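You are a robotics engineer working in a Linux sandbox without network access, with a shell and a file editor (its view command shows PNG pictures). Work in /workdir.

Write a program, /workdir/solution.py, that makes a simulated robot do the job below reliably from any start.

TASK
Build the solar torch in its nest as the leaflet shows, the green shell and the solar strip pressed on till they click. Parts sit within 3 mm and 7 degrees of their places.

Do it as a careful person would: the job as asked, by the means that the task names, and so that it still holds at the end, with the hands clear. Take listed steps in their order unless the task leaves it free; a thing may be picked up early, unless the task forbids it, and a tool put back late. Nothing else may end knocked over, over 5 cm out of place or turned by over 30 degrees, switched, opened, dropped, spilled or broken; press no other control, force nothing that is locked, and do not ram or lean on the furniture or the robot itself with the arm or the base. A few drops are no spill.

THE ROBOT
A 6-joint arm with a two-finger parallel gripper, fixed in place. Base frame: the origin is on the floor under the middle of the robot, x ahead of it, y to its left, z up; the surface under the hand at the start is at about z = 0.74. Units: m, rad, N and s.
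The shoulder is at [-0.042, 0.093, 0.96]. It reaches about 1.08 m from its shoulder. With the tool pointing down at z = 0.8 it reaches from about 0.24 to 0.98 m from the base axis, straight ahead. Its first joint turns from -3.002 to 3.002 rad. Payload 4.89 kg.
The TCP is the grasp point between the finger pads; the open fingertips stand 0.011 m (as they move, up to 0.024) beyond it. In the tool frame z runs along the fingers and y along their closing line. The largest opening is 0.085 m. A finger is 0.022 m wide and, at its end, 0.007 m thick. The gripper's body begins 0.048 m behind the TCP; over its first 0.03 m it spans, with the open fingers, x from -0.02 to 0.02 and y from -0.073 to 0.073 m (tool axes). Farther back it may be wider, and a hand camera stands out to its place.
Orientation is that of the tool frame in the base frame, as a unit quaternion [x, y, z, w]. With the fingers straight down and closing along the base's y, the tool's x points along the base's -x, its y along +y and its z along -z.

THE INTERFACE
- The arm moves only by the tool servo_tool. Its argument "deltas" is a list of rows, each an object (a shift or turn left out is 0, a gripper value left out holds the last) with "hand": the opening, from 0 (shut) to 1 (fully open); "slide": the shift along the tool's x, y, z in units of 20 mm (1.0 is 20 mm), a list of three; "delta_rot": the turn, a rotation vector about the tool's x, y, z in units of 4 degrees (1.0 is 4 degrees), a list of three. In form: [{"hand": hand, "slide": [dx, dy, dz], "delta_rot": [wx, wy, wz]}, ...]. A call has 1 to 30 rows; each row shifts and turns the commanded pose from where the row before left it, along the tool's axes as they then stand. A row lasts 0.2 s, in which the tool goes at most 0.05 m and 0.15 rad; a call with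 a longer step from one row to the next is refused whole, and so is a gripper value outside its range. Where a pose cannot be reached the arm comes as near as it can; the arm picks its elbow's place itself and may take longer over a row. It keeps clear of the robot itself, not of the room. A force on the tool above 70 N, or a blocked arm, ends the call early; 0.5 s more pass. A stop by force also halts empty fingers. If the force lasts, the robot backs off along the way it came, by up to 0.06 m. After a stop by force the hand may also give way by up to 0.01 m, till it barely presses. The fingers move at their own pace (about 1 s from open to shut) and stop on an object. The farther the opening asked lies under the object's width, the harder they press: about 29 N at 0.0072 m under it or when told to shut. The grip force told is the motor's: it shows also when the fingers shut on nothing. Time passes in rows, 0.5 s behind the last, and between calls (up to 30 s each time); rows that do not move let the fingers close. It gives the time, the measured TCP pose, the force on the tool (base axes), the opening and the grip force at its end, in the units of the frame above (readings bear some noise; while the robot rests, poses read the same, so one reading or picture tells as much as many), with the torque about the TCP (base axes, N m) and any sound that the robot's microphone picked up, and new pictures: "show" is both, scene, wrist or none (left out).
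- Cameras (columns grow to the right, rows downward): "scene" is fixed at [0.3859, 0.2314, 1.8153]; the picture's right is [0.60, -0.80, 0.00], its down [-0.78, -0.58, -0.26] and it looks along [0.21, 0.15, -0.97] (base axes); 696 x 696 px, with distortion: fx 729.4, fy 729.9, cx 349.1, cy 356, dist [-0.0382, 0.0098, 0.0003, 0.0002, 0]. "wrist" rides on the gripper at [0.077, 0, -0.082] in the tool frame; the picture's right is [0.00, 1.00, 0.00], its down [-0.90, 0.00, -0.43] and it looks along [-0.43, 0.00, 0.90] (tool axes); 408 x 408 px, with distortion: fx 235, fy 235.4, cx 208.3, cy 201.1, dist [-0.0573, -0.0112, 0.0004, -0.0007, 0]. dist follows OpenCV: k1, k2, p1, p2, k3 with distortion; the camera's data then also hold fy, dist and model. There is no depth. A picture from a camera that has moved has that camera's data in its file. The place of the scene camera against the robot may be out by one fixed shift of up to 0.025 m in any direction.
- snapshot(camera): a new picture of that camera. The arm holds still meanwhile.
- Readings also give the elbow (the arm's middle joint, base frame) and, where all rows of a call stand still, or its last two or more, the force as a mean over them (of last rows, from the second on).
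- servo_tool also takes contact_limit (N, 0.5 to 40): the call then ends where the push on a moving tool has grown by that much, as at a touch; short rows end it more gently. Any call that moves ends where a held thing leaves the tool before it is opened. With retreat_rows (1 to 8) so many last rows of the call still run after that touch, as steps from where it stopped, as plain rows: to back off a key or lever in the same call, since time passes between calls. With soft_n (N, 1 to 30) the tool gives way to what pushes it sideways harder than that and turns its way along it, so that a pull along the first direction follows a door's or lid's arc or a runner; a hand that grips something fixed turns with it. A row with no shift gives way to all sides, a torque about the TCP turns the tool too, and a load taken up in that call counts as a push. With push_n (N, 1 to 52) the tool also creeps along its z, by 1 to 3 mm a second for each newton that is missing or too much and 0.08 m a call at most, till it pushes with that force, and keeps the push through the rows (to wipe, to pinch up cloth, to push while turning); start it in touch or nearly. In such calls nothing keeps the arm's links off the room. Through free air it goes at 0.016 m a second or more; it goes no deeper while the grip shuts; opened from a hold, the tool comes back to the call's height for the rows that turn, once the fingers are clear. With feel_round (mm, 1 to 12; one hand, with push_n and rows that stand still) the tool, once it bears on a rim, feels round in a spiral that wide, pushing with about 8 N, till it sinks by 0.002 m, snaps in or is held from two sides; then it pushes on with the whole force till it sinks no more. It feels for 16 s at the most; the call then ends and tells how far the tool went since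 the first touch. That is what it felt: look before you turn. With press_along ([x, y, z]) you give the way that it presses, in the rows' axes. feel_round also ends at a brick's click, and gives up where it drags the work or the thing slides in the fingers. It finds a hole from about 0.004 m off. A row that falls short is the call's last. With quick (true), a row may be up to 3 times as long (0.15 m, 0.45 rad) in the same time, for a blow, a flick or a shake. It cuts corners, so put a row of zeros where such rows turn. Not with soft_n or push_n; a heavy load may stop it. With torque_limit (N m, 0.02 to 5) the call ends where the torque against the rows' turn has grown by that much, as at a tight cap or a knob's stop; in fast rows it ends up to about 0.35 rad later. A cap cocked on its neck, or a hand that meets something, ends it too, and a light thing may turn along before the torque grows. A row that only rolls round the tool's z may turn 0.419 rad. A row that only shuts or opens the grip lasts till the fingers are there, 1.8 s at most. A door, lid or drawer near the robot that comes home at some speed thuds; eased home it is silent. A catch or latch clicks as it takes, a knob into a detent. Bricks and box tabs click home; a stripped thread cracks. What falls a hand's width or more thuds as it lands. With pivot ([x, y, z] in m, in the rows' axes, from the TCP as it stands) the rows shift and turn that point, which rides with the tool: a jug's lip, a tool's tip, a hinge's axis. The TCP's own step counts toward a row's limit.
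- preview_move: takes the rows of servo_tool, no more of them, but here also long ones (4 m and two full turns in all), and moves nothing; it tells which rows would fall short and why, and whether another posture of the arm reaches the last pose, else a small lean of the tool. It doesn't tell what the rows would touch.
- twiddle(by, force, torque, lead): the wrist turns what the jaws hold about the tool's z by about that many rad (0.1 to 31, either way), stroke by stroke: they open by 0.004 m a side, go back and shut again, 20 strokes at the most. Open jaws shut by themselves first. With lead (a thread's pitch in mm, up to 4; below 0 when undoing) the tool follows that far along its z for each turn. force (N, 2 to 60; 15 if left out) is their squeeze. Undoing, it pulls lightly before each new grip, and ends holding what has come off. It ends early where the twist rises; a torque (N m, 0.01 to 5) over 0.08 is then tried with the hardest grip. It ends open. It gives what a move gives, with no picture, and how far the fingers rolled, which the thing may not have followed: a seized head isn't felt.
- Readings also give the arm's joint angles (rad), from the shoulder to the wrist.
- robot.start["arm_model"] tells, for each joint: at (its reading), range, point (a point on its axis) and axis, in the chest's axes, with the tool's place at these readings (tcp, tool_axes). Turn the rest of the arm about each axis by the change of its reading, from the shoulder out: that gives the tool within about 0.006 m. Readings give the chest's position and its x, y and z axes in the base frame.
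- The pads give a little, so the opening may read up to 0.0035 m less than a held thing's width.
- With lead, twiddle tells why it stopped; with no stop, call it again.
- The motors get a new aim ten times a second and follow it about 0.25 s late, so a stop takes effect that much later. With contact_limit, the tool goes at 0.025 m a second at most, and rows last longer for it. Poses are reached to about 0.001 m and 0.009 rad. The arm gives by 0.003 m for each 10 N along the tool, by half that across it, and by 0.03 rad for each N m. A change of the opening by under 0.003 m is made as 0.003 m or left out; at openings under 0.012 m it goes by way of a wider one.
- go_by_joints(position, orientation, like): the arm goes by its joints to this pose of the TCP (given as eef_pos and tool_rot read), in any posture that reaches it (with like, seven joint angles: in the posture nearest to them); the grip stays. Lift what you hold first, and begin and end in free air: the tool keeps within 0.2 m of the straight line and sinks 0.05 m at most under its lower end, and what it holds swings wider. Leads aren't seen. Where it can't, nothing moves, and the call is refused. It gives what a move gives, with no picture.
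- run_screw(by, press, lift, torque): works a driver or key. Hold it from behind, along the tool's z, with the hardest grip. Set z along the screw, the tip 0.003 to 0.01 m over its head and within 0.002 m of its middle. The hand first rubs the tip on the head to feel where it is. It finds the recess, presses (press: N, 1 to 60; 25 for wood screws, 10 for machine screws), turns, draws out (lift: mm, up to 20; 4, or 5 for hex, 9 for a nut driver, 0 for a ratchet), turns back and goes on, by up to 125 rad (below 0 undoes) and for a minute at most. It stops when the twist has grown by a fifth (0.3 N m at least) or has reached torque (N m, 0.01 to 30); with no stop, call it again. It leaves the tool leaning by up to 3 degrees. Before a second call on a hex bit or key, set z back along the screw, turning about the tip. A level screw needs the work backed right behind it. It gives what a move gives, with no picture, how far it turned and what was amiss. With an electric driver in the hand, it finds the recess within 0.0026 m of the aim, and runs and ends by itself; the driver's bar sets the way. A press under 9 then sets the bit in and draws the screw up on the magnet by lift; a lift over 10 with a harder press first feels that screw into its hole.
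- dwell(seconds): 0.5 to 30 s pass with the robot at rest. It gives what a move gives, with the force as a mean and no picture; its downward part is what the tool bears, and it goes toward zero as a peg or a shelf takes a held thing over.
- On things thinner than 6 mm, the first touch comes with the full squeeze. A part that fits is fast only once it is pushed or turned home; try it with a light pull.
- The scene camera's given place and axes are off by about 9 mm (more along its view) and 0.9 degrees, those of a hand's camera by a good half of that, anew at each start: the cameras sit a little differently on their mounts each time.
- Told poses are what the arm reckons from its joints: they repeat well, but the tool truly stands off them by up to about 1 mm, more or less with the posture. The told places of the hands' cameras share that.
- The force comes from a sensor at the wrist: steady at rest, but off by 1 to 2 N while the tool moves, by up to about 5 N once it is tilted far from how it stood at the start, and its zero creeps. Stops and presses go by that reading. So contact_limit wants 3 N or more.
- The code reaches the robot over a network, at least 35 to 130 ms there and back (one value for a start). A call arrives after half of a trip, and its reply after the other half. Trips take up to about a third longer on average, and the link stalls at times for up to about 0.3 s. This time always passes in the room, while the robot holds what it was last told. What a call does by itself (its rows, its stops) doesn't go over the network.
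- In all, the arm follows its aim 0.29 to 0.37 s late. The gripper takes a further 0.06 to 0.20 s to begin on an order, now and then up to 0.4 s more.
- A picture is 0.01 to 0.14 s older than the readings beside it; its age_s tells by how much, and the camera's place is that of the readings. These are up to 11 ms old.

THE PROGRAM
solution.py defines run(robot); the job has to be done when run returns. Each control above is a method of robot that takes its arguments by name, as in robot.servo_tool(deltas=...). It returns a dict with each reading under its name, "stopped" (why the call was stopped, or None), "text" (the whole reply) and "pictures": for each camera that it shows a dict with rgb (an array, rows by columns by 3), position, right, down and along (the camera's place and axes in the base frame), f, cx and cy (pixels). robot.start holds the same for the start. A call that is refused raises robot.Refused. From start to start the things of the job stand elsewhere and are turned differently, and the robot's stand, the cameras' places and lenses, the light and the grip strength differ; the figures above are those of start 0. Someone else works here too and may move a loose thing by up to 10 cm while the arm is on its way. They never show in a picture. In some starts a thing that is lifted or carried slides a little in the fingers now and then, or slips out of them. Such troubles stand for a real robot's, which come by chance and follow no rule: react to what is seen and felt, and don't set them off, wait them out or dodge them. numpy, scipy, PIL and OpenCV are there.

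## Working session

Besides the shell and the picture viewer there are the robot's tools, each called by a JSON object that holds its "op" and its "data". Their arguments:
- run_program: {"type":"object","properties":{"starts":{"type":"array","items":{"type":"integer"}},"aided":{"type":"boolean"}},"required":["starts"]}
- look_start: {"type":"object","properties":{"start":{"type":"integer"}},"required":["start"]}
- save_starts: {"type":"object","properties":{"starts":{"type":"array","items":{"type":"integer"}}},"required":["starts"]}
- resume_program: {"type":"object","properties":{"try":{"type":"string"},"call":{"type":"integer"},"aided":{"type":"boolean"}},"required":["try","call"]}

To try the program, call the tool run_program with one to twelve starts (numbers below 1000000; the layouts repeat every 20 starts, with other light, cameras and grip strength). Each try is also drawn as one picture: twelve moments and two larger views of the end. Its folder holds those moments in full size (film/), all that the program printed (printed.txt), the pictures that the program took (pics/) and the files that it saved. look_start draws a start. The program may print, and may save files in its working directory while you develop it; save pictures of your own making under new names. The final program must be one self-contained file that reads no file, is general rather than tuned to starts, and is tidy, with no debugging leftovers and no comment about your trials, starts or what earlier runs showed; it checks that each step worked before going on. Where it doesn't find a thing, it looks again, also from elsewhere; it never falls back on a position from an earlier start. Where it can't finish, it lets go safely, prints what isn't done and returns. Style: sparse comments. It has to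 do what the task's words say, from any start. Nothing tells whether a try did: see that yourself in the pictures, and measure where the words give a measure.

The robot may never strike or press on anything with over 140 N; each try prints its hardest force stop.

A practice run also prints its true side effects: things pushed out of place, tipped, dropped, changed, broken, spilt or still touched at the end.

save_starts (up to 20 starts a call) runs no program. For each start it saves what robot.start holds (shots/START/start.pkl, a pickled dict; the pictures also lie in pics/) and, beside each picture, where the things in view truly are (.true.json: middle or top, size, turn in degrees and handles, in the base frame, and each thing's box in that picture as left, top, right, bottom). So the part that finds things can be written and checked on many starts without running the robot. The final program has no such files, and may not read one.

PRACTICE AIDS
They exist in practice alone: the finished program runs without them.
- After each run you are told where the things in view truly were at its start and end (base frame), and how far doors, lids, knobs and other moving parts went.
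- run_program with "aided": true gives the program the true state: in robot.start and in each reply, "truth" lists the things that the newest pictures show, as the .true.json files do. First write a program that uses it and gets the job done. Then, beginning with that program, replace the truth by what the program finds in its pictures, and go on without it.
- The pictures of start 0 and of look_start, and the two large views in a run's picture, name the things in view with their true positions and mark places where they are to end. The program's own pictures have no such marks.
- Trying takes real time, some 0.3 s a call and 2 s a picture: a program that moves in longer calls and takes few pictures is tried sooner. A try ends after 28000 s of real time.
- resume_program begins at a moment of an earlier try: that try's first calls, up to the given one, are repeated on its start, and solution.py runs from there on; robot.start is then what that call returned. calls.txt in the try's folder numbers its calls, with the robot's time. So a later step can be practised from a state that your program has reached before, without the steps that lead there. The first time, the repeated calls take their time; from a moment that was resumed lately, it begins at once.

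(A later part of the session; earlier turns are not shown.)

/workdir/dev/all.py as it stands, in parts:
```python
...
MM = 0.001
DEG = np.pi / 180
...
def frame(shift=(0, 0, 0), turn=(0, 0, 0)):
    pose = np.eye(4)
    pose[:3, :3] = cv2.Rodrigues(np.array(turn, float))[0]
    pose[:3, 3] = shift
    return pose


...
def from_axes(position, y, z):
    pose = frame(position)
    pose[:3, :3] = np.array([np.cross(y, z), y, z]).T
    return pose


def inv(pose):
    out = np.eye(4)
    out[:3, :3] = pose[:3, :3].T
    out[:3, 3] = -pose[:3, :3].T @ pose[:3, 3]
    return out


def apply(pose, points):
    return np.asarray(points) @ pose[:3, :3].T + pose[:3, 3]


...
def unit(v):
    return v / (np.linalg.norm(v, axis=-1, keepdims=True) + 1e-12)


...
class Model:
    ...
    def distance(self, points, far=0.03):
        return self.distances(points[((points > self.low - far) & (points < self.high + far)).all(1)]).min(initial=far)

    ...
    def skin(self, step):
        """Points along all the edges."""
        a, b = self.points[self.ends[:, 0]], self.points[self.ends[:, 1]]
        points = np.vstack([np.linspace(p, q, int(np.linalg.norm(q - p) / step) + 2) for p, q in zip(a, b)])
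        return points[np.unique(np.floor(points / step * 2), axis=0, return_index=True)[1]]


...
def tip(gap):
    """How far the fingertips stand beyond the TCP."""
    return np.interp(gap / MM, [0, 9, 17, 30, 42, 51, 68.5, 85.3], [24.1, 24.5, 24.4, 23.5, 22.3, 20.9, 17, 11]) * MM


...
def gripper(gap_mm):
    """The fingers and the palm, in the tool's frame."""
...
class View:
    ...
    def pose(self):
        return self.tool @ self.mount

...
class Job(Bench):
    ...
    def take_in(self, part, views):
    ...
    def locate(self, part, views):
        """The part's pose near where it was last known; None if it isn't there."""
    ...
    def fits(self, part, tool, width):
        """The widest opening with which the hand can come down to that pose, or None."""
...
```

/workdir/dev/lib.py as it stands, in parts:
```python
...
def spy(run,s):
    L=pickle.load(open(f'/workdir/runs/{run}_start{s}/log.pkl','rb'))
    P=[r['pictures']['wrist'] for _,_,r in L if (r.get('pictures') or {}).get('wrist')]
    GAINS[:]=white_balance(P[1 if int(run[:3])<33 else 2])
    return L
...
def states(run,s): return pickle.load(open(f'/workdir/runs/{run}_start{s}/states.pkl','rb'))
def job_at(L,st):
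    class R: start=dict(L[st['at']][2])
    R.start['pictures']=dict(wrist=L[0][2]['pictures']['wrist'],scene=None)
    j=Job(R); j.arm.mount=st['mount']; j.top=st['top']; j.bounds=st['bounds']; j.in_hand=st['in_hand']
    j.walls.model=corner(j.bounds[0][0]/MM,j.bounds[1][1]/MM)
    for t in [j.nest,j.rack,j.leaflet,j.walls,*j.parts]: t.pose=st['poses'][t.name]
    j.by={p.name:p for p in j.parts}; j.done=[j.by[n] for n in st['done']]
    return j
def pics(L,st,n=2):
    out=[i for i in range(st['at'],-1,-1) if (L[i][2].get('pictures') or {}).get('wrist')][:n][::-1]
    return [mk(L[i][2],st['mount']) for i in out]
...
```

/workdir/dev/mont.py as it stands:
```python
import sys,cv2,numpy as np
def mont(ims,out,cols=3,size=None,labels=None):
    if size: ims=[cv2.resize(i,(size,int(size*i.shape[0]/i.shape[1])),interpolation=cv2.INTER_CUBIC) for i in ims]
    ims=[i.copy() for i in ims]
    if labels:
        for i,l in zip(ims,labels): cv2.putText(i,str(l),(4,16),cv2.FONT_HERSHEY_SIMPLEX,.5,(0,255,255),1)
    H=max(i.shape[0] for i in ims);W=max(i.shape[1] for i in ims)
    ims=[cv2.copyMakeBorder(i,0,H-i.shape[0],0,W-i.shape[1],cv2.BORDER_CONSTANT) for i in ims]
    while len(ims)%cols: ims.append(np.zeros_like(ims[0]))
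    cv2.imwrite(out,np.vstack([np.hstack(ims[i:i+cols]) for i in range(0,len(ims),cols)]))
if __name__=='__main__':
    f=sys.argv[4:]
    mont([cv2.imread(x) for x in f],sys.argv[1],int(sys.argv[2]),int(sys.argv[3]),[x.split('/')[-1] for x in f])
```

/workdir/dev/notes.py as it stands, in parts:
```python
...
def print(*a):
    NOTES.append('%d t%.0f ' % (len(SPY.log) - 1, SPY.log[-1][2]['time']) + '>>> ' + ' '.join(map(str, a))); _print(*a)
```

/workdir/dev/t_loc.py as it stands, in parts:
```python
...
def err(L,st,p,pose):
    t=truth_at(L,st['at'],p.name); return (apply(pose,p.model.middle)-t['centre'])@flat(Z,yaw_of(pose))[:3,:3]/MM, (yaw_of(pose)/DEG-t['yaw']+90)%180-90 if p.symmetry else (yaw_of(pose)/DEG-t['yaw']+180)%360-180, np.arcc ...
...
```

```bash
cd /workdir && cat src/b_shapes.py
```

```text
# ---------------------------------------------------------------- shapes

TABLE, DARK, PALE, RED, YELLOW, GREEN, BOARD, WOOD, NAVY, GLASS, PAPER, ANY = range(12)
PLAIN, HOLLOW, BLANK, SHINY = range(4)


class Model:
    """Convex solids as (points, colour, kind) and lines as (points, normal of their surface).

    A hollow solid shows only its round outline and hides none of the lines; a blank one shows no edges;
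    a shiny one mirrors the bench, so its edges count less and only its upper face shows its colour.
    """

    def __init__(self, solids, lines=()):
        points, ends, normals, planes, owners, self.solids = [], [], [], [], [], []
        count = 0
        for corners, colour, kind in solids:
            corners = np.array(corners, float) * MM
            hull = ConvexHull(corners)
            faces = hull.equations
            planes.append(faces[np.unique(faces.round(5), axis=0, return_index=True)[1]])
            self.solids.append(slice(count, count + len(corners)))
            for i, k in product(range(len(faces)), range(3)):
                j = hull.neighbors[i, k]
                pair = faces[[i, j], :3]
                cut = kind == HOLLOW and max(np.abs(pair[:, 0]).max(), pair[:, 2].max()) > 0.9999
                if i < j and pair[0] @ pair[1] < 0.9999 and kind != BLANK and not cut:
                    ends.append(np.delete(hull.simplices[i], k) + count)
                    normals.append(pair)
                    owners.append(kind)
            points.append(corners)
            count += len(corners)
        for path, normal in lines:
            for i in range(count, count + len(path) - 1):
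                ends.append((i, i + 1))
                normals.append((normal, normal))
                owners.append(PLAIN)
            points.append(np.array(path, float) * MM)
            count += len(path)
        self.points = np.vstack(points)
        self.ends = np.array(ends, int).reshape(-1, 2)
        self.normals = np.array(normals, float).reshape(-1, 2, 3)
        bend = (self.normals[:, 0] * self.normals[:, 1]).sum(1)
        self.outer, self.worth = np.array(owners) == HOLLOW, np.where(np.array(owners) == SHINY, 0.3, 1)
        self.sharp = ((bend < 0.6) | (bend > 0.99995)) & ~self.outer
        self.colours = np.array([colour for _, colour, _ in solids])
        self.hollow, self.shiny = (np.array([kind == k for _, _, kind in solids]) for k in (HOLLOW, SHINY))
        self.planes = np.vstack(planes)
        self.first = np.cumsum([0] + [len(p) for p in planes[:-1]])
        self.low, self.high = self.points.min(0), self.points.max(0)
        self.middle = (self.low + self.high) / 2
        self.radius = np.linalg.norm(self.points - self.middle, axis=1).max()

    def cast(self, eye, points, grow=-0.12 * MM):
        """At which share of the way from the eye to each point each solid is entered; inf if never."""
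        height = self.planes[:, :3] @ eye + self.planes[:, 3] - grow
        rate = (points - eye) @ self.planes[:, :3].T
        rate[np.abs(rate) < 1e-12] = 1e-12
        share = -height / rate
        enter = np.maximum.reduceat(np.where(rate < 0, share, -np.inf), self.first, axis=1)
        leave = np.minimum.reduceat(np.where(rate > 0, share, np.inf), self.first, axis=1)
        return np.where((enter < leave) & (leave > 0), enter, np.inf)

    def hits(self, pose, eye, points, grow=0.0):
        """The first such share and the colour met there, with the model at a pose."""
        eye, points = apply(inv(pose), eye), apply(inv(pose), points)
        near = np.linalg.norm(np.cross(unit(points - eye), self.middle - eye), axis=1) < self.radius + abs(grow)
        share, colour = np.full(len(points), np.inf), np.zeros(len(points), int)
        for chunk in np.array_split(np.flatnonzero(near), near.sum() // 4000 + 1):
            shares = self.cast(eye, points[chunk], grow)
            share[chunk], colour[chunk] = shares.min(1), self.colours[shares.argmin(1)]
        return share, colour

    def distances(self, points):
        """The signed distances of the points from the model, or a little less."""
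        return np.maximum.reduceat(points @ self.planes[:, :3].T + self.planes[:, 3], self.first, axis=1).min(1)

    def distance(self, points, far=0.03):
        return self.distances(points[((points > self.low - far) & (points < self.high + far)).all(1)]).min(initial=far)

    def outline(self, eye, step):
        """Points on the edges seen from the eye, step radians apart, with the edges' directions and worth."""
        a, b = self.points[self.ends[:, 0]], self.points[self.ends[:, 1]]
        facing = (self.normals * unit(eye - (a + b) / 2)[:, None]).sum(2)
        seen = (facing[:, 0] * facing[:, 1] < 0) | (self.sharp & (facing.max(1) > 0.05))
        steps = np.linalg.norm(unit(a - eye) - unit(b - eye), axis=1) / step
        counts = np.where(seen & (steps > 0.4), np.ceil(steps), 0).astype(int)
        edge = np.repeat(np.arange(len(counts)), counts)
        share = (np.arange(len(edge)) - np.repeat(np.cumsum(counts) - counts, counts) + 0.5) / counts[edge]
        points = a[edge] + (b - a)[edge] * share[:, None]
        free = ~((self.cast(eye, points) < 1) & (self.outer[edge, None] | ~self.hollow)).any(1)
        return points[free], unit(b - a)[edge[free]], self.worth[edge[free]]

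    @lru_cache(None)
    def skin(self, step):
        """Points along all the edges."""
        a, b = self.points[self.ends[:, 0]], self.points[self.ends[:, 1]]
        points = np.vstack([np.linspace(p, q, int(np.linalg.norm(q - p) / step) + 2) for p, q in zip(a, b)])
        return points[np.unique(np.floor(points / step * 2), axis=0, return_index=True)[1]]


def box(x0, x1, y0, y1, z0, z1):
    return list(product((x0, x1), (y0, y1), (z0, z1)))


def prism(axis, outline, a, b):
    return [np.insert(np.array(p, float), axis, t) for p in outline for t in (a, b)]


def turned(*profile, sides=24):
    """A round body about x, from (x, radius) pairs."""
    return [(x, r * np.cos(a), r * np.sin(a)) for x, r in profile for a in np.arange(sides) * 2 * np.pi / sides]


def arch(side, power, *profile):
    """Half a body above (side 1) or below z = 0, from (x, half width, height) sections."""
    angles = np.linspace(0, np.pi, 15)
    across = np.sign(np.cos(angles)) * np.abs(np.cos(angles)) ** (2 / power)
    up = np.abs(np.sin(angles).round(9)) ** (2 / power)
    return [(x, w * u, side * h * v) for x, w, h in profile for u, v in zip(across, up)]


def line(z, *path):
    return [(x, y, z) for x, y in path], Z


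def loop(x0, x1, y0, y1, z):
    return line(z, (x0, y0), (x1, y0), (x1, y1), (x0, y1), (x0, y0))


def circle(x, y, z, radius):
    return line(z, *[(x + radius * np.cos(a), y + radius * np.sin(a)) for a in np.linspace(0, 2 * np.pi, 11)])


def shell(side, colour, kind):
    body = arch(side, 3.9, (-84, 17.2, 13.4), (-82.8, 19.8, 16), (-80, 21, 17.1), (50, 21, 17.1))
    head = arch(side, 2, (34, 19, 14), (49, 25.2, 25), (55, 27, 27), (63, 28.1, 28.1), (73.8, 28.1, 28.1))
    bezel = arch(side, 2, (70, 26.1, 26.1), (84.2, 26.1, 26.1))
    return [(points, colour, kind) for points in (body, head, bezel)]


def lower_shell():
    rim = [(-84, 0), (-84, 17), (-82.8, 19.8), (-80, 21), (34, 21), (39, 21.7), (44, 23.1), (49, 25.1), (54, 26.7),
           (59, 27.7), (64, 28.1), (74, 28.1), (74.5, 26.2), (84.2, 26.2), (84.2, 20.6), (80.7, 20.6), (80.7, 23.7),
           (77, 23.7), (77, 20.5), (75, 20.5), (75, 23), (69.8, 23), (69.8, 25.5)]
    solids = shell(-1, YELLOW, HOLLOW)
    lines = [loop(22.5, 41, -8.3, 8.3, -4), loop(24.2, 39.4, -6.5, 6.5, -4), loop(43.2, 45.2, -12, 12, -2.6)]
    lines += [loop(x - 1, x + 1, y, 17, -2.9) for x, y in ((-56.9, -17), (-8.8, -17), (-2.8, -5), (16.2, -5))]
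    for s in (1, -1):
        solids.append((box(-80, 34, s * 18.7, s * 20, -8, 0), YELLOW, BLANK))
        lines += [line(0, *[(x, s * y) for x, y in rim]), line(0, (-81, 0), (-81, s * 18.55), (34, s * 18.55)),
                  loop(46.8, 50.9, s * 8.4, s * 20.8, 0)]
        lines += [line(0, (x - 1.1, s * 18), (x - 1.1, s * 13.4), (x + 1.1, s * 13.4), (x + 1.1, s * 18))
                  for x in (-69.8, -61.7, -47.8, -17.8)]
    return Model(solids, lines)


def upper_shell():
    pads = [(box(-11.5, 31.5, s * 19, s * 22, 2, 11), ANY, BLANK) for s in (1, -1)]
    rim = (box(-58, 35, -14.5, 14.5, 10, 18.2), GREEN, BLANK)
    return Model(shell(1, GREEN, PLAIN) + pads + [rim], [loop(-56.5, 33.7, -13.3, 13.3, 18.3)])


def nest():
    def post(inner, outer, top):
        return [(inner, 8), (outer, 8), (outer, top), (inner + 2.3 * np.sign(inner), top), (inner, top - 2.3)]

    solids = [box(-112, 112, -50, 50, 0, 8), box(60, 72, -12, 12, 8, 12.1)]
    solids += [prism(1, post(s * 85, s * 95, 31.5), -12, 12) for s in (1, -1)]
    for a, b in ((-74, -58), (2, 18)):
        solids += [box(a, b, -21.35, 21.35, 8, 23.3)] + [prism(0, post(s * 21.35, s * 33, 35.4), a, b) for s in (1, -1)]
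    return Model([(points, PALE, PLAIN) for points in solids])


def rack():
    shown = [box(-125, 125, -35, 35, 0, 7.8)] + [box(-90 + s * 1.3, -90 + s * 7.6, -20, 20, 7.8, 16.5) for s in (1, -1)]
    shown += [box(x - 3, x + 3, -20, 20, 7.8, 18) for x in (39.5, 103)]
    cradle = [box(-40, -34, -13, 13, 7.8, 23), box(-18, -10, -18, 18, 7.8, 12)]
    return Model([(points, WOOD, PLAIN) for points in shown] + [(points, WOOD, BLANK) for points in cradle])


def pin_block():
    solids = [(box(-7, 7, -13, 13, 0, 20.8), PALE, PLAIN), (box(-15, -7, -10.4, 10.4, 0, 1.7), PALE, PLAIN)]
    solids += [(box(-14.5, -7, s * 5.4, s * 7.2, 4.9, 11.1), ANY, PLAIN) for s in (1, -1)]
    return Model(solids, [loop(-0.9, 4.05, s * 4.8, s * 7.8, 20.9) for s in (1, -1)])


def battery():
    solids = [(box(-22.2, 12.2, -12.9, 12.9, 0, 22), DARK, BLANK), (box(12.2, 22.2, -12.9, 12.9, 0, 21.5), DARK, BLANK),
              (box(12.2, 22.2, -12.9, 12.9, 21.5, 22), RED, BLANK), (box(-22.2, 22.2, -12.9, 12.9, 0, 22), ANY, SHINY)]
    return Model(solids, [line(22, (12.2, -12.9), (12.2, 12.9)), loop(-22.2, 22.2, -12.9, 12.9, 22)])


def circuit_board():
    outline = [(u * (7.8 - dx), 0.85 + v * (5 - dy)) for u, v in product((1, -1), repeat=2) for dx, dy in ((1.2, 0), (0, 1.2))]
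    solids = [(box(-13.5, 13.5, -13, 13, 0, 1.7), BOARD, PLAIN), (prism(2, outline, 1.7, 13.6), RED, PLAIN),
              (box(-3, 3, -10.6, -8.4, 1.7, 3), WOOD, PLAIN)]
    solids += [(box(x - 1.7, x + 1.7, 8.2, 10.8, 1.7, 3), DARK, BLANK) for x in (-9, -3, 3, 9)]
    return Model(solids, [circle(s * 9.55, -9.1, 1.7, 2.1) for s in (1, -1)])


def switch():
    solids = [(box(-6.9, 6.9, -5.95, 5.95, 0, 12.9), PALE, SHINY), (box(-6.9, 6.9, -5.95, 5.95, 12.9, 19.5), DARK, PLAIN)]
    return Model(solids, [loop(x - 0.6, x + 0.6, -1.3, 1.3, 21.2) for x in (-4.4, 0, 4.4)])


def lamp_cup():
    pieces = [turned((-14, 8), (-7.4, 8), sides=16), turned((-7.4, 8.3), (2.1, 15.6), (11.5, 20.5)), turned((11.5, 22.6), (14, 22.6))]
    return Model([(points, GLASS, PLAIN) for points in pieces])


def solar_strip():
    return Model([(box(-43.7, 43.7, -12.4, 12.4, 0, 2.8), NAVY, PLAIN), (box(-43, 43, -11.7, 11.7, 0, 0.5), DARK, BLANK)])


def leaflet():
    return Model([(prism(0, [(0, 0), (149, 265), (193, 0)], -210, 210), PAPER, PLAIN)])


def corner(left, back):
    return Model([(box(left - 900, left, -900, 900, 0, 900), ANY, BLANK), (box(-900, 900, back, back + 900, 0, 900), ANY, BLANK)])


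def tip(gap):
    """How far the fingertips stand beyond the TCP."""
    return np.interp(gap / MM, [0, 9, 17, 30, 42, 51, 68.5, 85.3], [24.1, 24.5, 24.4, 23.5, 22.3, 20.9, 17, 11]) * MM


def pad(gap, side):
    end, inner = tip(gap) / MM, gap / MM / 2
    outline = [(s * x, end - z) for s in (1, -1) for x, z in ((8, 0), (11, 3), (11, 37.5))]
    return prism(1, outline, side * inner, side * (inner + 6.65))


def finger_pads(gap):
    end, inner = tip(gap) / MM, gap / MM / 2
    solids, lines = [], []
    for s in (1, -1):
        solids += [(pad(gap, s), DARK, PLAIN), (box(-13, 13, s * (inner + 6.7), s * 75, -60, end - 6), DARK, BLANK)]
        lines.append(([(11, s * (inner + 1.5), end - z) for z in (3, 37.5)], X))
    return Model(solids, lines)


@lru_cache(None)
def gripper(gap_mm):
    """The fingers and the palm, in the tool's frame."""
    end, inner = tip(gap_mm * MM) / MM, gap_mm / 2
    solids = [box(-20, 20, -73, 73, -78, -48), box(-36, 36, -36, 36, -78, -66)]
    for s in (1, -1):
        back = [(8, 3, 7, end - 5), (10, 3, 12, end - 13), (12, 3, 15, end - 38)]
        link = [(15, inner + 4, inner + 21, end - 35), (20, 0.45 * inner + 2, 64 + 0.2 * inner, -50)]
        solids += [pad(gap_mm * MM, s),
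                   [p for x, a, b, z in back for p in box(-x, x, s * (inner + a), s * (inner + b), z, z)],
                   [p for x, a, b, z in link for p in box(-x, x, s * a, s * b, z, z)]]
    return Model([(points, DARK, PLAIN) for points in solids])


@lru_cache(None)
def hand_points(gap_mm):
    """Points on the gripper, its camera and the wrist."""
    bulk = [box(30, 97, -24, 24, -120, -68), box(-62, 40, -40, 40, -160, -95), box(-55, 55, -55, 55, -300, -160)]
    pads = Model([(pad(gap_mm * MM, s), DARK, PLAIN) for s in (1, -1)])
    return np.vstack([pads.skin(3 * MM), gripper(gap_mm).skin(9 * MM), Model([(p, DARK, PLAIN) for p in bulk]).skin(0.025)])
```

View /tmp/see.png

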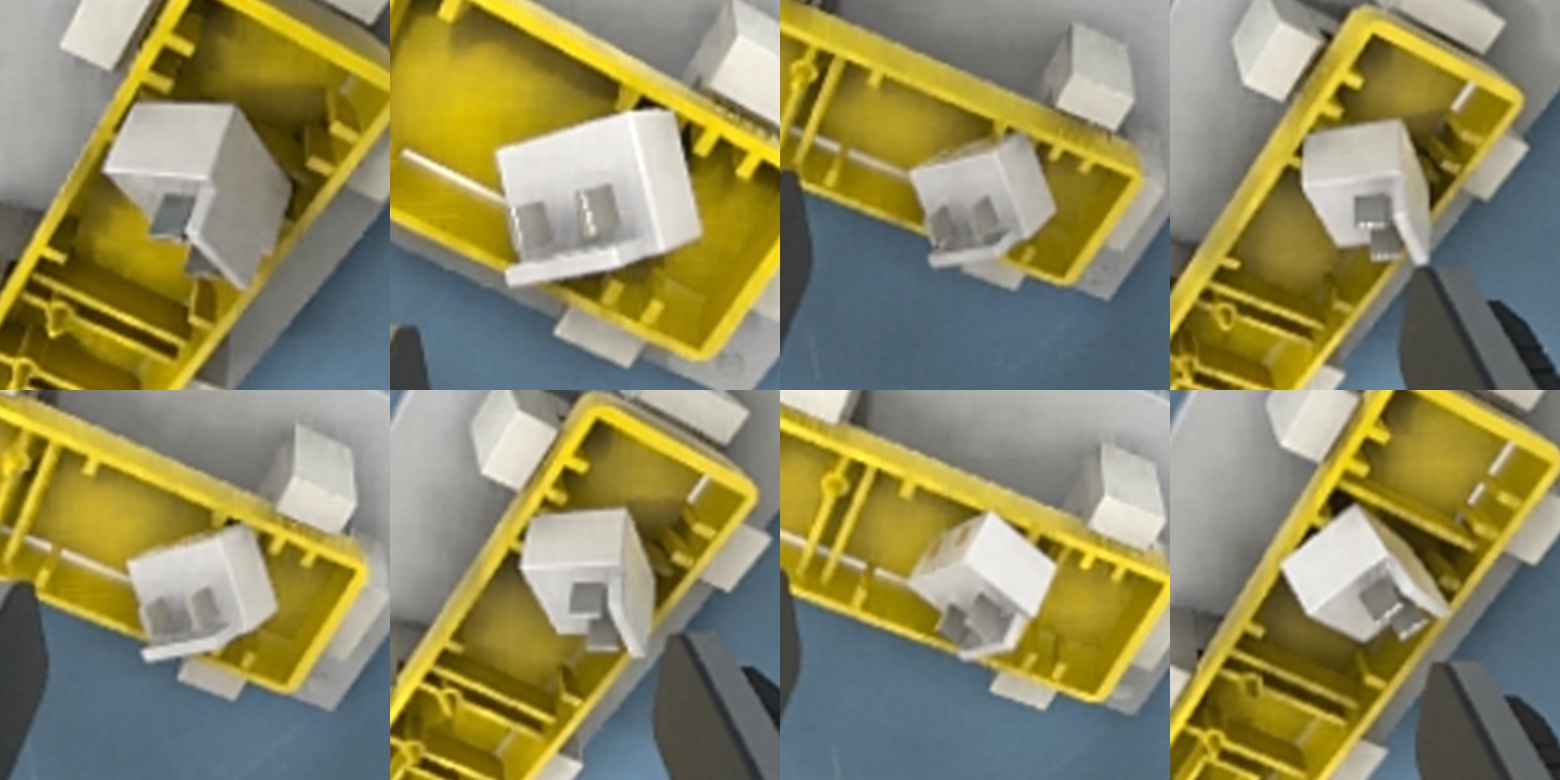

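```bash
cd /workdir/dev && export OMP_NUM_THREADS=1 OPENBLAS_NUM_THREADS=1 && cat lib.py | head -80 && cat > t_pb.py <<'EOF'
import sys,lib; from lib import *
from t_loc import err
lib.note=lambda *a: None
for spec in sys.argv[1:]:
    run,s,at=spec.split('/'); L=spy(run,s); st=[x for x in states(run,s) if x['at']==int(at)][-1]; j=job_at(L,st); p=j.by[st['part']]; vs=pics(L,st); j.astray=True
    j.take_in(p,vs); pose=j.locate(p,vs); p.pose=pose
    print(spec, err(L,st,p,pose))
    loc=inv(j.lower.pose)@pose
    print(np.round(loc[:3,:3],2), np.round(loc[:3,3]/MM,1), 'top', np.round(apply(loc,p.model.points)[:,2].max()/MM,1))
    for depth in (2,0,-2,-4,-6):
      res=[]
      for tilt,(middle,axis,width),sign in product((0,15,-15,30,-30,45,-45),p.holds,(1,-1)):
        y=pose[:3,:3]@axis*sign
        if abs(y[2])>0.4: continue
        w=width*MM
        tool=from_axes(apply(pose,np.array(middle)*MM),y,unit(y*y[2]-Z))@frame(turn=tilt*DEG*Y)@frame((0,0,depth*MM-tip(w)))
        pts=apply(inv(tool)@pose,p.model.skin(3*MM))
        a=gripper(round(w/MM)+4).distance(pts)>0
        o=j.fits(p,tool,w)
        if a and o: res.append((tilt,width,sign,round(o/MM)))
      print(depth,res)
    print([round((pose[:3,:3]@h[1])[2],2) for h in p.holds])
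EOF
python t_pb.py 039/159/41 039/159/49 039/159/84
```

```text
import sys,pickle,time,glob,json; sys.path.insert(0,'/workdir/dev')
from mont import mont
exec(compile(''.join(open(f).read() for f in sorted(glob.glob('/workdir/src/[a-z]_*.py'))),'/workdir/dev/all.py','exec'))
open('/workdir/dev/all.py','w').write(''.join(open(f).read() for f in sorted(glob.glob('/workdir/src/[a-z]_*.py'))))
np.set_printoptions(precision=2,suppress=True,linewidth=200)
def load(run): return pickle.load(open(glob.glob(f'/workdir/runs/{run}*/log.pkl')[0],'rb'))
MOUNT0=frame((.0769,0,-.0815),(0,np.radians(-25.51),0))@frame(turn=(0,0,np.pi/2))
FIX0=frame(np.array([1.80,-1.50,10.6])*MM,np.array([-7.3,1.2,-4.4])*MM)
def tool(r): return frame(r['eef_pos'],Rotation.from_quat(r['tool_rot']).as_rotvec())
def mk(r,mount=MOUNT0@FIX0):
    v=View(r['pictures']['wrist'],GAINS,tool(r),r['finger_gap'],mount); v.rgb=r['pictures']['wrist']['rgb']; return v
def overlay(v,items,scale=2,crop=None,col=(0,0,255)):
    im=cv2.resize((255*(v.rgb[...,::-1]/255.)**.8).astype(np.uint8),None,fx=scale,fy=scale,interpolation=cv2.INTER_CUBIC)
    for m,P in items:
        pts,*_=m.outline((inv(P)@v.pose)[:3,3],2.5/235); px=v.project(apply(inv(v.pose)@P,pts))
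        for p in px[v.inside(px)]: cv2.circle(im,tuple(np.round(((p+.5)*scale-.5)*16).astype(int)),12,col,-1,cv2.LINE_AA,4)
    if crop is not None:
        c=(v.project(apply(inv(v.pose),[crop[0]]))[0]*scale).astype(int); r=int(crop[1]*scale)
        im=cv2.getRectSubPix(im,(2*r,2*r),tuple(map(float,c)))
    return im
def pr(P): return '%s %s'%(P[:3,3]*1e3,np.degrees(Rotation.from_matrix(P[:3,:3]).as_euler('xyz')))
TRUTH=pickle.load(open('/workdir/dev/truth.pkl','rb'))
def true_nest(s):
    t=TRUTH[s%20]['round lens']; return flat((*t['centre'][:2],.74),round(t['yaw']/45)*45*DEG)@frame((-.1805,.0396,0))
GAINS=np.ones(3)
def spy(run,s):
    L=pickle.load(open(f'/workdir/runs/{run}_start{s}/log.pkl','rb'))
    P=[r['pictures']['wrist'] for _,_,r in L if (r.get('pictures') or {}).get('wrist')]
    GAINS[:]=white_balance(P[1 if int(run[:3])<33 else 2])
    return L
def told(r):
    c=r['pictures']['wrist']; return inv(tool(r))@from_axes(c['position'],unit(np.array(c['down'])),unit(np.array(c['along'])))
NAMES={'lower shell':'lower shell','pin block':'charging pin block','battery':'torch battery','circuit board':'circuit board','switch':'switch block','lamp cup':'lamp cup','lens':'round lens','green shell':'upper shell','solar strip':'solar strip','leaflet':'leaflet'}
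def note(*a): pass
def states(run,s): return pickle.load(open(f'/workdir/runs/{run}_start{s}/states.pkl','rb'))
def job_at(L,st):
    class R: start=dict(L[st['at']][2])
    R.start['pictures']=dict(wrist=L[0][2]['pictures']['wrist'],scene=None)
    j=Job(R); j.arm.mount=st['mount']; j.top=st['top']; j.bounds=st['bounds']; j.in_hand=st['in_hand']
    j.walls.model=corner(j.bounds[0][0]/MM,j.bounds[1][1]/MM)
    for t in [j.nest,j.rack,j.leaflet,j.walls,*j.parts]: t.pose=st['poses'][t.name]
    j.by={p.name:p for p in j.parts}; j.done=[j.by[n] for n in st['done']]
    return j
def pics(L,st,n=2):
    out=[i for i in range(st['at'],-1,-1) if (L[i][2].get('pictures') or {}).get('wrist')][:n][::-1]
    return [mk(L[i][2],st['mount']) for i in out]
def truth_at(L,i,name):
    for k in range(i,-1,-1):
        for t in L[k][2].get('truth') or []:
            if t['name']==NAMES.get(name,name): return t
039/159/41 (array([-0.49,  0.04,  0.52]), np.float64(1.534936102894676), np.float64(0.061713136334191177))
[[-0.53  0.55  0.64]
 [-0.01  0.75 -0.66]
 [-0.85 -0.35 -0.4 ]] [-57.1   5.5   6.7] top 23.1
2 []
0 []
-2 []
-4 []
-6 []
[np.float64(-0.32), np.float64(-0.85), np.float64(-0.42)]
039/159/49 (array([-3.76, -0.44, -4.46]), np.float64(164.7502342975489), np.float64(-54.28932836622404))
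[[ 0.62  0.49 -0.62]
 [-0.08  0.82  0.57]
 [ 0.78 -0.31  0.54]] [-44.6  -5.6  -1.6] top 19.1
2 []
0 []
-2 []
-4 [(0, 26, 1, 40), (0, 26, -1, 40)]
-6 [(0, 26, 1, 40), (0, 26, -1, 40), (15, 26, 1, 35), (15, 26, -1, 40), (-15, 26, 1, 40), (-15, 26, -1, 35)]
[np.float64(-0.27), np.float64(0.78), np.float64(0.56)]
039/159/84 (array([-0.89,  0.09,  0.41]), np.float64(-1.6782236222194058), np.float64(0.9750768060877277))
[[-0.19  0.27  0.94]
 [-0.5   0.8  -0.33]
 [-0.85 -0.53 -0.02]] [-50.5  -0.4   0.7] top 18.9
2 []
0 []
-2 [(0, 21, 1, 35), (0, 21, -1, 35)]
-4 [(0, 21, 1, 35), (0, 21, -1, 35), (15, 21, 1, 35), (15, 21, -1, 35), (-15, 21, 1, 35), (-15, 21, -1, 35)]
-6 [(0, 21, 1, 35), (0, 21, -1, 35), (15, 21, 1, 35), (15, 21, -1, 35), (-15, 21, 1, 35), (-15, 21, -1, 35), (30, 21, 1, 35), (-30, 21, -1, 35)]
[np.float64(-0.49), np.float64(-0.87), np.float64(-0.03)]
```

```bash
cd /workdir && cp -r src /tmp/src_039 && cat src/f_bench.py && cat src/e_arm.py && cat dev/resume.py
```

```text
# ---------------------------------------------------------------- finding things and moving among them

class Bench:
    """Knows where the things are and keeps the arm clear of them."""

    HIGH = 0.33  # over the top, above everything that stands on it
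    LOOSE = 0.033  # height of the tallest loose part

    def __init__(self, robot):
        self.arm = Arm(robot)
        self.scene = robot.start["pictures"]["scene"]
        self.parts = make_parts()
        self.nest, self.rack, self.leaflet = Thing("nest", nest()), Thing("rack", rack()), Thing("leaflet", leaflet())
        self.walls = Thing("walls", None)
        self.top, self.bounds = 0.74, None
        self.held = self.in_hand = None
        self.surveys = 0

    def others(self, *but):
        things = [self.nest, self.rack, self.leaflet, self.walls, *self.parts]
        return [thing for thing in things if thing.pose is not None and thing not in but]

    def clearance(self, tool, gap, things, floor=0.0):
        """The least distance of the arm and its load from the things, and from a floor over the top."""
        points = arm_points(tool, gap)
        if self.held:
            points = np.vstack([points, apply(tool @ self.in_hand, self.held.model.skin(6 * MM))])
        return min([points[:, 2].min() - self.top - floor] + [t.model.distance(apply(inv(t.pose), points)) for t in things])

    def free(self, tool, gap):
        return reachable(tool) and self.clearance(tool, gap, self.others(), self.LOOSE) > 0.01

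    def open_above(self, tool, gap):
        return any(self.free(lifted(tool, self.top + height), gap) for height in np.arange(0.08, 0.4, 0.02))

    def move(self, *goals, **options):
        if not self.arm.go(*goals, **options):
            raise Trouble(self.arm.reply["stopped"])

    def route(self, goal, gap):
        """The ends of the lowest free way across to over the goal, or None."""
        start, gaps = self.arm.aim, {self.arm.gap, self.arm.gap if gap is None else gap}
        for height in np.arange(min(start[2, 3], goal[2, 3]), self.top + 0.4, 0.01):
            a, b = lifted(start, height), lifted(goal, height)
            if all(self.free(pose, g) for pose in [a, b] + way(a, [b], 0.02) for g in gaps):
                return a, b
        return None

    def travel(self, goal, gap=None, **options):
        """Goes up, across and down to the goal."""
        ends = self.route(goal, gap)
        if not ends:
            raise Trouble("there is no free way")
        a, b = ends
        if gap is not None:
            self.move(a)
        self.move(a, a, b, b, goal, gap=gap, **options)

    def picture(self, tool):
        self.travel(tool, None if self.arm.gap > 0.08 else OPEN, rest=1, show=True)
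        return self.arm.view()

    def look(self, point, turn, distance=0.16, tilt=0):
        """One picture of the point or none, from as near to the turn off its bearing and the tilt (degrees) as is free."""
        changes = product((0, 20, -20, 40, -40, 70, -70), (0, 15, -15, -30, -45), (0, 0.025, 0.05, 0.09, 0.14))
        for yaw, lean, extra in sorted(changes, key=lambda c: abs(c[0]) / 40 + abs(c[1]) / 20 + c[2] / 0.04):
            tool = pointing(point, bearing(point) + (turn + yaw) * DEG, (tilt + lean) * DEG)
            tool = tool @ frame(-apply(self.arm.mount, (distance + extra) * Z))
            if self.free(tool, OPEN) and self.route(tool, OPEN):
                return [self.picture(tool)]
        return []

    def overlook(self, point, turn, tilt):
        """A picture from high up, with the wrist over the point."""
        centre = (*point[:2], self.top + self.HIGH + 0.242 * np.cos(tilt * DEG))
        tool = pointing(centre, bearing(point) + turn * DEG, tilt * DEG) @ frame(0.242 * Z)
        self.rise()
        return self.picture(tool)

    def rise(self):
        for height in np.arange(self.top + self.HIGH, self.arm.aim[2, 3] + 0.01, -0.02):
            if reachable(lifted(self.arm.aim, height)):
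                return self.move(lifted(self.arm.aim, height))

    def find_nest(self):
        """Looks from over the middle of what the scene camera shows of the bench."""
        scene = View(self.scene, white_balance(self.scene), frame(9 * Z), OPEN, frame(-9 * Z) @ camera_pose(self.scene))
        plan = Plan([scene], (*scene.eye[:2], self.top), 1.5, 0.02, [])
        middle = plan.points[plan.bare.ravel()].mean(0)
        found = []
        for tilt, turn in product((30, 10), (0, 90, -90, 150)):
            self.overlook(middle, turn, tilt)
            self.arm.gains = white_balance(self.arm.reply["pictures"]["wrist"])
            view = self.arm.view()
            plan = Plan([view], (*view.eye[:2], self.top), 0.5, 0.006, [])
            for point in blobs(self.nest, plan)[:4]:
                pose = search(self.nest, [view], point, 0.04, [], [Z], 1)[0][1]
                for way_round in (pose, pose @ frame(turn=np.pi * Z)):
                    found.append(fit(self.nest.model, [view], way_round, [], (5, 5, 1), (0.1, 0.1, 3))[::-1])
            quality, self.nest.pose = best(found)
            note("nest", quality)
            if quality > 0.74:
                return
        if quality < 0.55:
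            raise Trouble("the nest was not found")

    def panorama(self):
        """Pictures of the whole bench, from other sides each time."""
        turns = np.arange(-150, 151, 60) + (0, 15, -15)[self.surveys % 3] * np.array([0, 1, 1, 1, 1, 0])
        self.surveys += 1
        return [self.overlook(self.nest.middle, turn, 35) for turn in turns[::1 if roll_of(self.arm.aim) > 0 else -1]]

    def find_furniture(self, views):
        """The bench's edges, the walls to its left and behind it, and the leaflet that stands behind the nest."""
        plan = Plan(views, self.nest.pose[:3, 3], 0.8, 0.008, [self.nest])
        _, labels, stats, _ = cv2.connectedComponentsWithStats(cv2.morphologyEx(np.uint8(plan.bare), cv2.MORPH_OPEN, np.ones((5, 5))))
        points = apply(inv(self.nest.pose), plan.points[labels.ravel() == 1 + stats[1:, cv2.CC_STAT_AREA].argmax()])
        self.bounds = points.min(0)[:2], points.max(0)[:2]
        self.walls.model, self.walls.pose = corner(self.bounds[0][0] / MM, self.bounds[1][1] / MM), self.nest.pose
        found, others = [], self.others(self.leaflet)
        for x, y in product((-0.12, 0.12), (0.18, 0.28)):
            point = apply(self.nest.pose, (x, y, 0))
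            near = nearest(views, point)
            poses = [self.leaflet.resting(Z, yaw_of(self.nest.pose) + yaw * DEG, point) for yaw in range(-36, 37, 6)]
            pose = match_colours(self.leaflet, near, poses, 0.15, others, 40)[0][2]
            found.append(refine(self.leaflet, near, refine(self.leaflet, near, pose, others)[1], others))
        self.leaflet.pose = best(found)[1]
        note("leaflet", [f[0] for f in found], self.bounds)

    def calibrate(self):
        stations = [(135, 0, -0.06), (45, 20, 0.06), (-45, 0, 0.06), (-135, 20, -0.06)][::1 if roll_of(self.arm.aim) < 0 else -1]
        views = [v for turn, tilt, x in stations for v in self.look(apply(self.nest.pose, (x, 0, 0.015)), turn, 0.19, tilt)]
        if len(views) < 3:
            raise Trouble("the nest can't be seen from close by")
        # All views share this matrix, so the earlier ones are corrected too.
        self.arm.mount[:], self.nest.pose, quality = calibrate(self.nest, views)
        self.top = self.nest.pose[2, 3]
        note("calibrated", quality, self.nest.pose[:3, 3], yaw_of(self.nest.pose) / DEG)
        if quality < 0.5:
            raise Trouble("the camera could not be calibrated")
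        return views

    def on_bench(self, point, margin=0.0):
        local = apply(inv(self.nest.pose), point)[:2]
        return (local > self.bounds[0] + margin).all() and (local < self.bounds[1] - margin).all()

    def find(self, thing, views, refuted=()):
        """The thing's likeliest pose on the bench by its colours and shape, or None."""
        others, radius, found = self.others(thing), thing.model.radius, []
        plan = Plan(views, self.nest.pose[:3, 3] + 0.008 * Z, 0.72, max(radius / 12, 0.003), others)
        points = [point - 0.008 * Z for point in blobs(thing, plan) if self.on_bench(point)]
        for point in sorted(points, key=lambda p: not self.on_bench(p, 0.03))[:20]:
            merit, pose = search(thing, nearest(views, point), point, 0.6 * radius + 0.005, others, thing.ups)[0]
            found.append((merit - 0.4 * sum(np.linalg.norm(point - p) < 0.02 for p in refuted), pose))
            if found[-1][0] > 0.95:
                break
        note("find", thing, [f[0] for f in found])
        return best(found)[1]

    def racked(self, part):
        return self.rack.pose @ frame(np.array(RACK_PLACES[part.name]) * MM)

    def survey(self):
        """Finds everything, and calibrates the camera on the way."""
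        for thing in self.others():
            thing.pose = None
        self.arm.find_camera()
        self.find_nest()
        views = self.panorama()
        self.find_furniture(views)
        views += self.calibrate()
        self.rack.pose = self.find(self.rack, views)
        if self.rack.pose is None:
            raise Trouble("the rack was not found")
        strip, shares = self.parts[-1], []
        for self.rack.pose in (self.rack.pose, self.rack.pose @ frame(turn=np.pi * Z)):
            near = nearest(views, self.rack.middle)
            shares.append((match_colours(strip, near, [self.racked(strip)], 0.015, self.others())[0][1], self.rack.pose))
        self.rack.pose = best(shares)[1]
        note("rack", [s[0] for s in shares])
        for part in self.parts:
            part.pose = self.racked(part) if part.name in RACK_PLACES else None
        for part in sorted((part for part in self.parts if part.pose is None), key=lambda p: -p.model.radius):
            part.pose = self.find(part, views)
        return True


# ---------------------------------------------------------------- arm

SHOULDER = np.array([0.06, 0.0, 0.96])
DOWN = frame(turn=np.pi * Y)
BACK_OFF = frame(-0.1 * Z)
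OPEN = 0.085


class Trouble(Exception):
    """Something went amiss that another attempt may mend."""


class Failure(Exception):
    """The job can't be finished."""


def raised(pose, height):
    return moved(pose, height * Z)


def bearing(point):
    return np.arctan2(point[1] - SHOULDER[1], point[0] - SHOULDER[0])


def pointing(position, heading, tilt=0.0):
    """The tool looking down and along the heading; a tilt swings the fingers back under the camera."""
    return flat(position, heading) @ DOWN @ frame(turn=tilt * Y)


def wrist(position, axis):
    """For a tool along axis: the fifth joint's axis, and the middles of the three wrist joints."""
    last = position - 0.242 * axis
    x, y, _ = last - SHOULDER
    swing = np.arctan2(y, x) - np.arcsin(min(0.1333 / np.hypot(x, y), 1))
    across = np.array([-np.sin(swing), np.cos(swing), 0])
    ahead = unit(np.cross(axis, across))
    return ahead, np.array([last - 0.0997 * ahead - 0.1333 * across, last - 0.0997 * ahead, last])


def roll_of(pose):
    ahead = wrist(pose[:3, 3], pose[:3, 2])[0]
    return np.arctan2(pose[:3, 1] @ ahead, -pose[:3, 0] @ ahead)


def reachable(pose):
    """Whether the pose is in reach, with the last joint short of its stop and the wrist far from its singularity."""
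    first, second, _ = wrist(pose[:3, 3], pose[:3, 2])[1]
    return (0.25 < np.linalg.norm(first - SHOULDER) < 0.802 and abs(roll_of(pose)) < 2.98
            and abs(unit(second - first) @ pose[:3, 2]) < 0.8)


def lifted(pose, height):
    """The pose raised to that height, and drawn in where the arm would not reach it there."""
    high, inward = raised(pose, max(height - pose[2, 3], 0)), -flat(Z, bearing(pose[:3, 3]))[:3, 0]
    poses = (moved(high, share * (high[2, 3] - pose[2, 3]) * inward) for share in np.arange(0, 0.7, 0.1))
    return next(filter(reachable, poses), high)


def elbow(first):
    """The two ends of the elbow, given the first wrist joint."""
    span, ahead = np.linalg.norm(first - SHOULDER), unit(first - SHOULDER)
    along, across = (span ** 2 + 0.425 ** 2 - 0.392 ** 2) / (2 * span), unit(np.cross(Z, ahead))
    middle = SHOULDER + along * ahead + np.sqrt(max(0.425 ** 2 - along ** 2, 0)) * np.cross(ahead, across)
    return middle, middle + 0.17 * across


def arm_points(pose, gap):
    ball = 0.075 * unit(np.array(list(product((-1, 0, 1), repeat=3)), float))
    joints = wrist(pose[:3, 3], pose[:3, 2])[1]
    joints = np.vstack([joints, *elbow(joints[0])])
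    return np.vstack([apply(pose, hand_points(round(gap / MM))), (joints[:, None] + ball).reshape(-1, 3)])


def between(start, end, share):
    """A pose on the straight way, rolled so that the last joint stays in its range."""
    position = start[:3, 3] + share * (end[:3, 3] - start[:3, 3])
    axis = unit(start[:3, 2] + share * (end[:3, 2] - start[:3, 2]))
    roll = roll_of(start) + share * (roll_of(end) - roll_of(start))
    ahead = wrist(position, axis)[0]
    return from_axes(position, np.sin(roll) * ahead + np.cos(roll) * np.cross(ahead, axis), axis)


def way(start, goals, step):
    """Poses through the goals, each within one row of the one before."""
    poses = []
    for goal in goals:
        marks = [between(start, goal, i / 8) for i in range(9)]
        count = int(8 * max(max(shift / step, turn / 0.12) for shift, turn in map(apart, marks, marks[1:]))) + 1
        poses += [between(start, goal, (i + 1) / count) for i in range(count)]
        start = goal
    return poses


class Arm:
    """Absolute moves on top of the relative rows; a Kalman filter follows the commanded pose."""

    NOISE = np.diag([0.0004 ** 2] * 3 + [0.003 ** 2] * 3)

    def __init__(self, robot):
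        self.robot, self.sounds = robot, []
        self.read(robot.start)
        self.aim, self.doubt = self.pose, self.NOISE
        self.mount, self.gains = None, np.ones(3)

    def read(self, reply):
        self.reply = reply
        self.pose = frame(reply["eef_pos"], Rotation.from_quat(reply["tool_rot"]).as_rotvec())
        self.gap = reply["finger_gap"]
        self.sounds += [str(reply["heard"])] if reply.get("heard") else []

    def view(self):
        return View(self.reply["pictures"]["wrist"], self.gains, self.pose, self.gap, self.mount)

    def find_camera(self):
        self.go(gap=OPEN, rest=2, show=True)
        self.mount = inv(self.pose) @ camera_pose(self.reply["pictures"]["wrist"])
        self.mount = find_mount(self.view())

    def follow(self, start, pushing):
        """Updates the commanded pose from the reading after a call."""
        error = np.r_[self.pose[:3, 3] - self.aim[:3, 3], turn_of(self.pose @ inv(self.aim))]
        lever = np.eye(6)
        lever[:3, 3:] = np.cross(np.eye(3), self.aim[:3, 3] - start[:3, 3]).T
        self.doubt = lever @ self.doubt @ lever.T + 0.01 * self.NOISE
        spread = np.linalg.inv(self.doubt + self.NOISE)
        if self.reply["stopped"] or pushing or error @ spread @ error > 30:
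            self.aim, self.doubt = self.pose, 4 * self.NOISE
        else:
            gain = self.doubt @ spread
            self.doubt = self.doubt - gain @ self.doubt
            self.aim = moved(self.aim, *np.split(gain @ error, 2))

    def go(self, *goals, gap=None, step=0.04, rest=0, show=False, **options):
        """Moves through the goals; False if the move was stopped."""
        poses = way(self.aim, goals, step) + [goals[-1] if goals else self.aim] * rest
        while poses:
            start, rows = self.aim, []
            for pose in poses[:30]:
                delta = inv(self.aim) @ pose
                rows.append({"slide": (delta[:3, 3] / 0.02).tolist(), "delta_rot": (turn_of(delta) / (4 * DEG)).tolist()})
                self.aim = pose
            if gap is not None:
                rows[0]["hand"] = float(np.clip(gap / OPEN, 0, 1))
            poses = poses[30:]
            try:
                self.read(self.robot.servo_tool(deltas=rows, show="wrist" if show and not poses else "none", **options))
            except self.robot.Refused as refusal:
                self.aim = start
                raise Trouble(refusal)
            self.follow(start, "push_n" in options)
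            if any(word in str(self.reply["stopped"]) for word in ("passed its limit", "blocked")):
                raise Failure("the arm ran into something")
            if self.reply["stopped"]:
                return False
        return True

    def push(self, force, *goals, **options):
        """Pushes along the fingers with that force, where it stands or on the way through the goals."""
        self.go(*goals, step=0.004, rest=0 if goals else 7, push_n=force, **options)

    def hand(self, gap):
        self.read(self.robot.servo_tool(deltas=[{"hand": float(np.clip(gap / OPEN, 0, 1))}]))




def _continue(robot):
    import pickle, glob
    L = pickle.load(open(f'/workdir/runs/{FROM[0]}/log.pkl', 'rb'))
    st = [x for x in pickle.load(open(f'/workdir/runs/{FROM[0]}/states.pkl', 'rb')) if x['at'] == FROM[1]][-1]
    robot.start['pictures'] = dict(wrist=L[0][2]['pictures']['wrist'], scene=None)
    j = Job(robot); j.arm.mount = st['mount']; j.arm.gains = white_balance([r['pictures']['wrist'] for _, _, r in L if (r.get('pictures') or {}).get('wrist')][2]); j.top = st['top']; j.bounds = st['bounds']
    j.walls.model = corner(j.bounds[0][0] / MM, j.bounds[1][1] / MM)
    for t in [j.nest, j.rack, j.leaflet, j.walls, *j.parts]: t.pose = st['poses'][t.name]
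    by = {p.name: p for p in j.parts}; j.done = [by[n] for n in st['done']]; j.lean = 3
    if len(FROM) > 2: by[st['part']].pose = j.seat(by[st['part']]); j.astray = True
    try: j.install(by[st['part']])
    except Failure as f: print(f)
    j.withdraw()
_run = _continue
```

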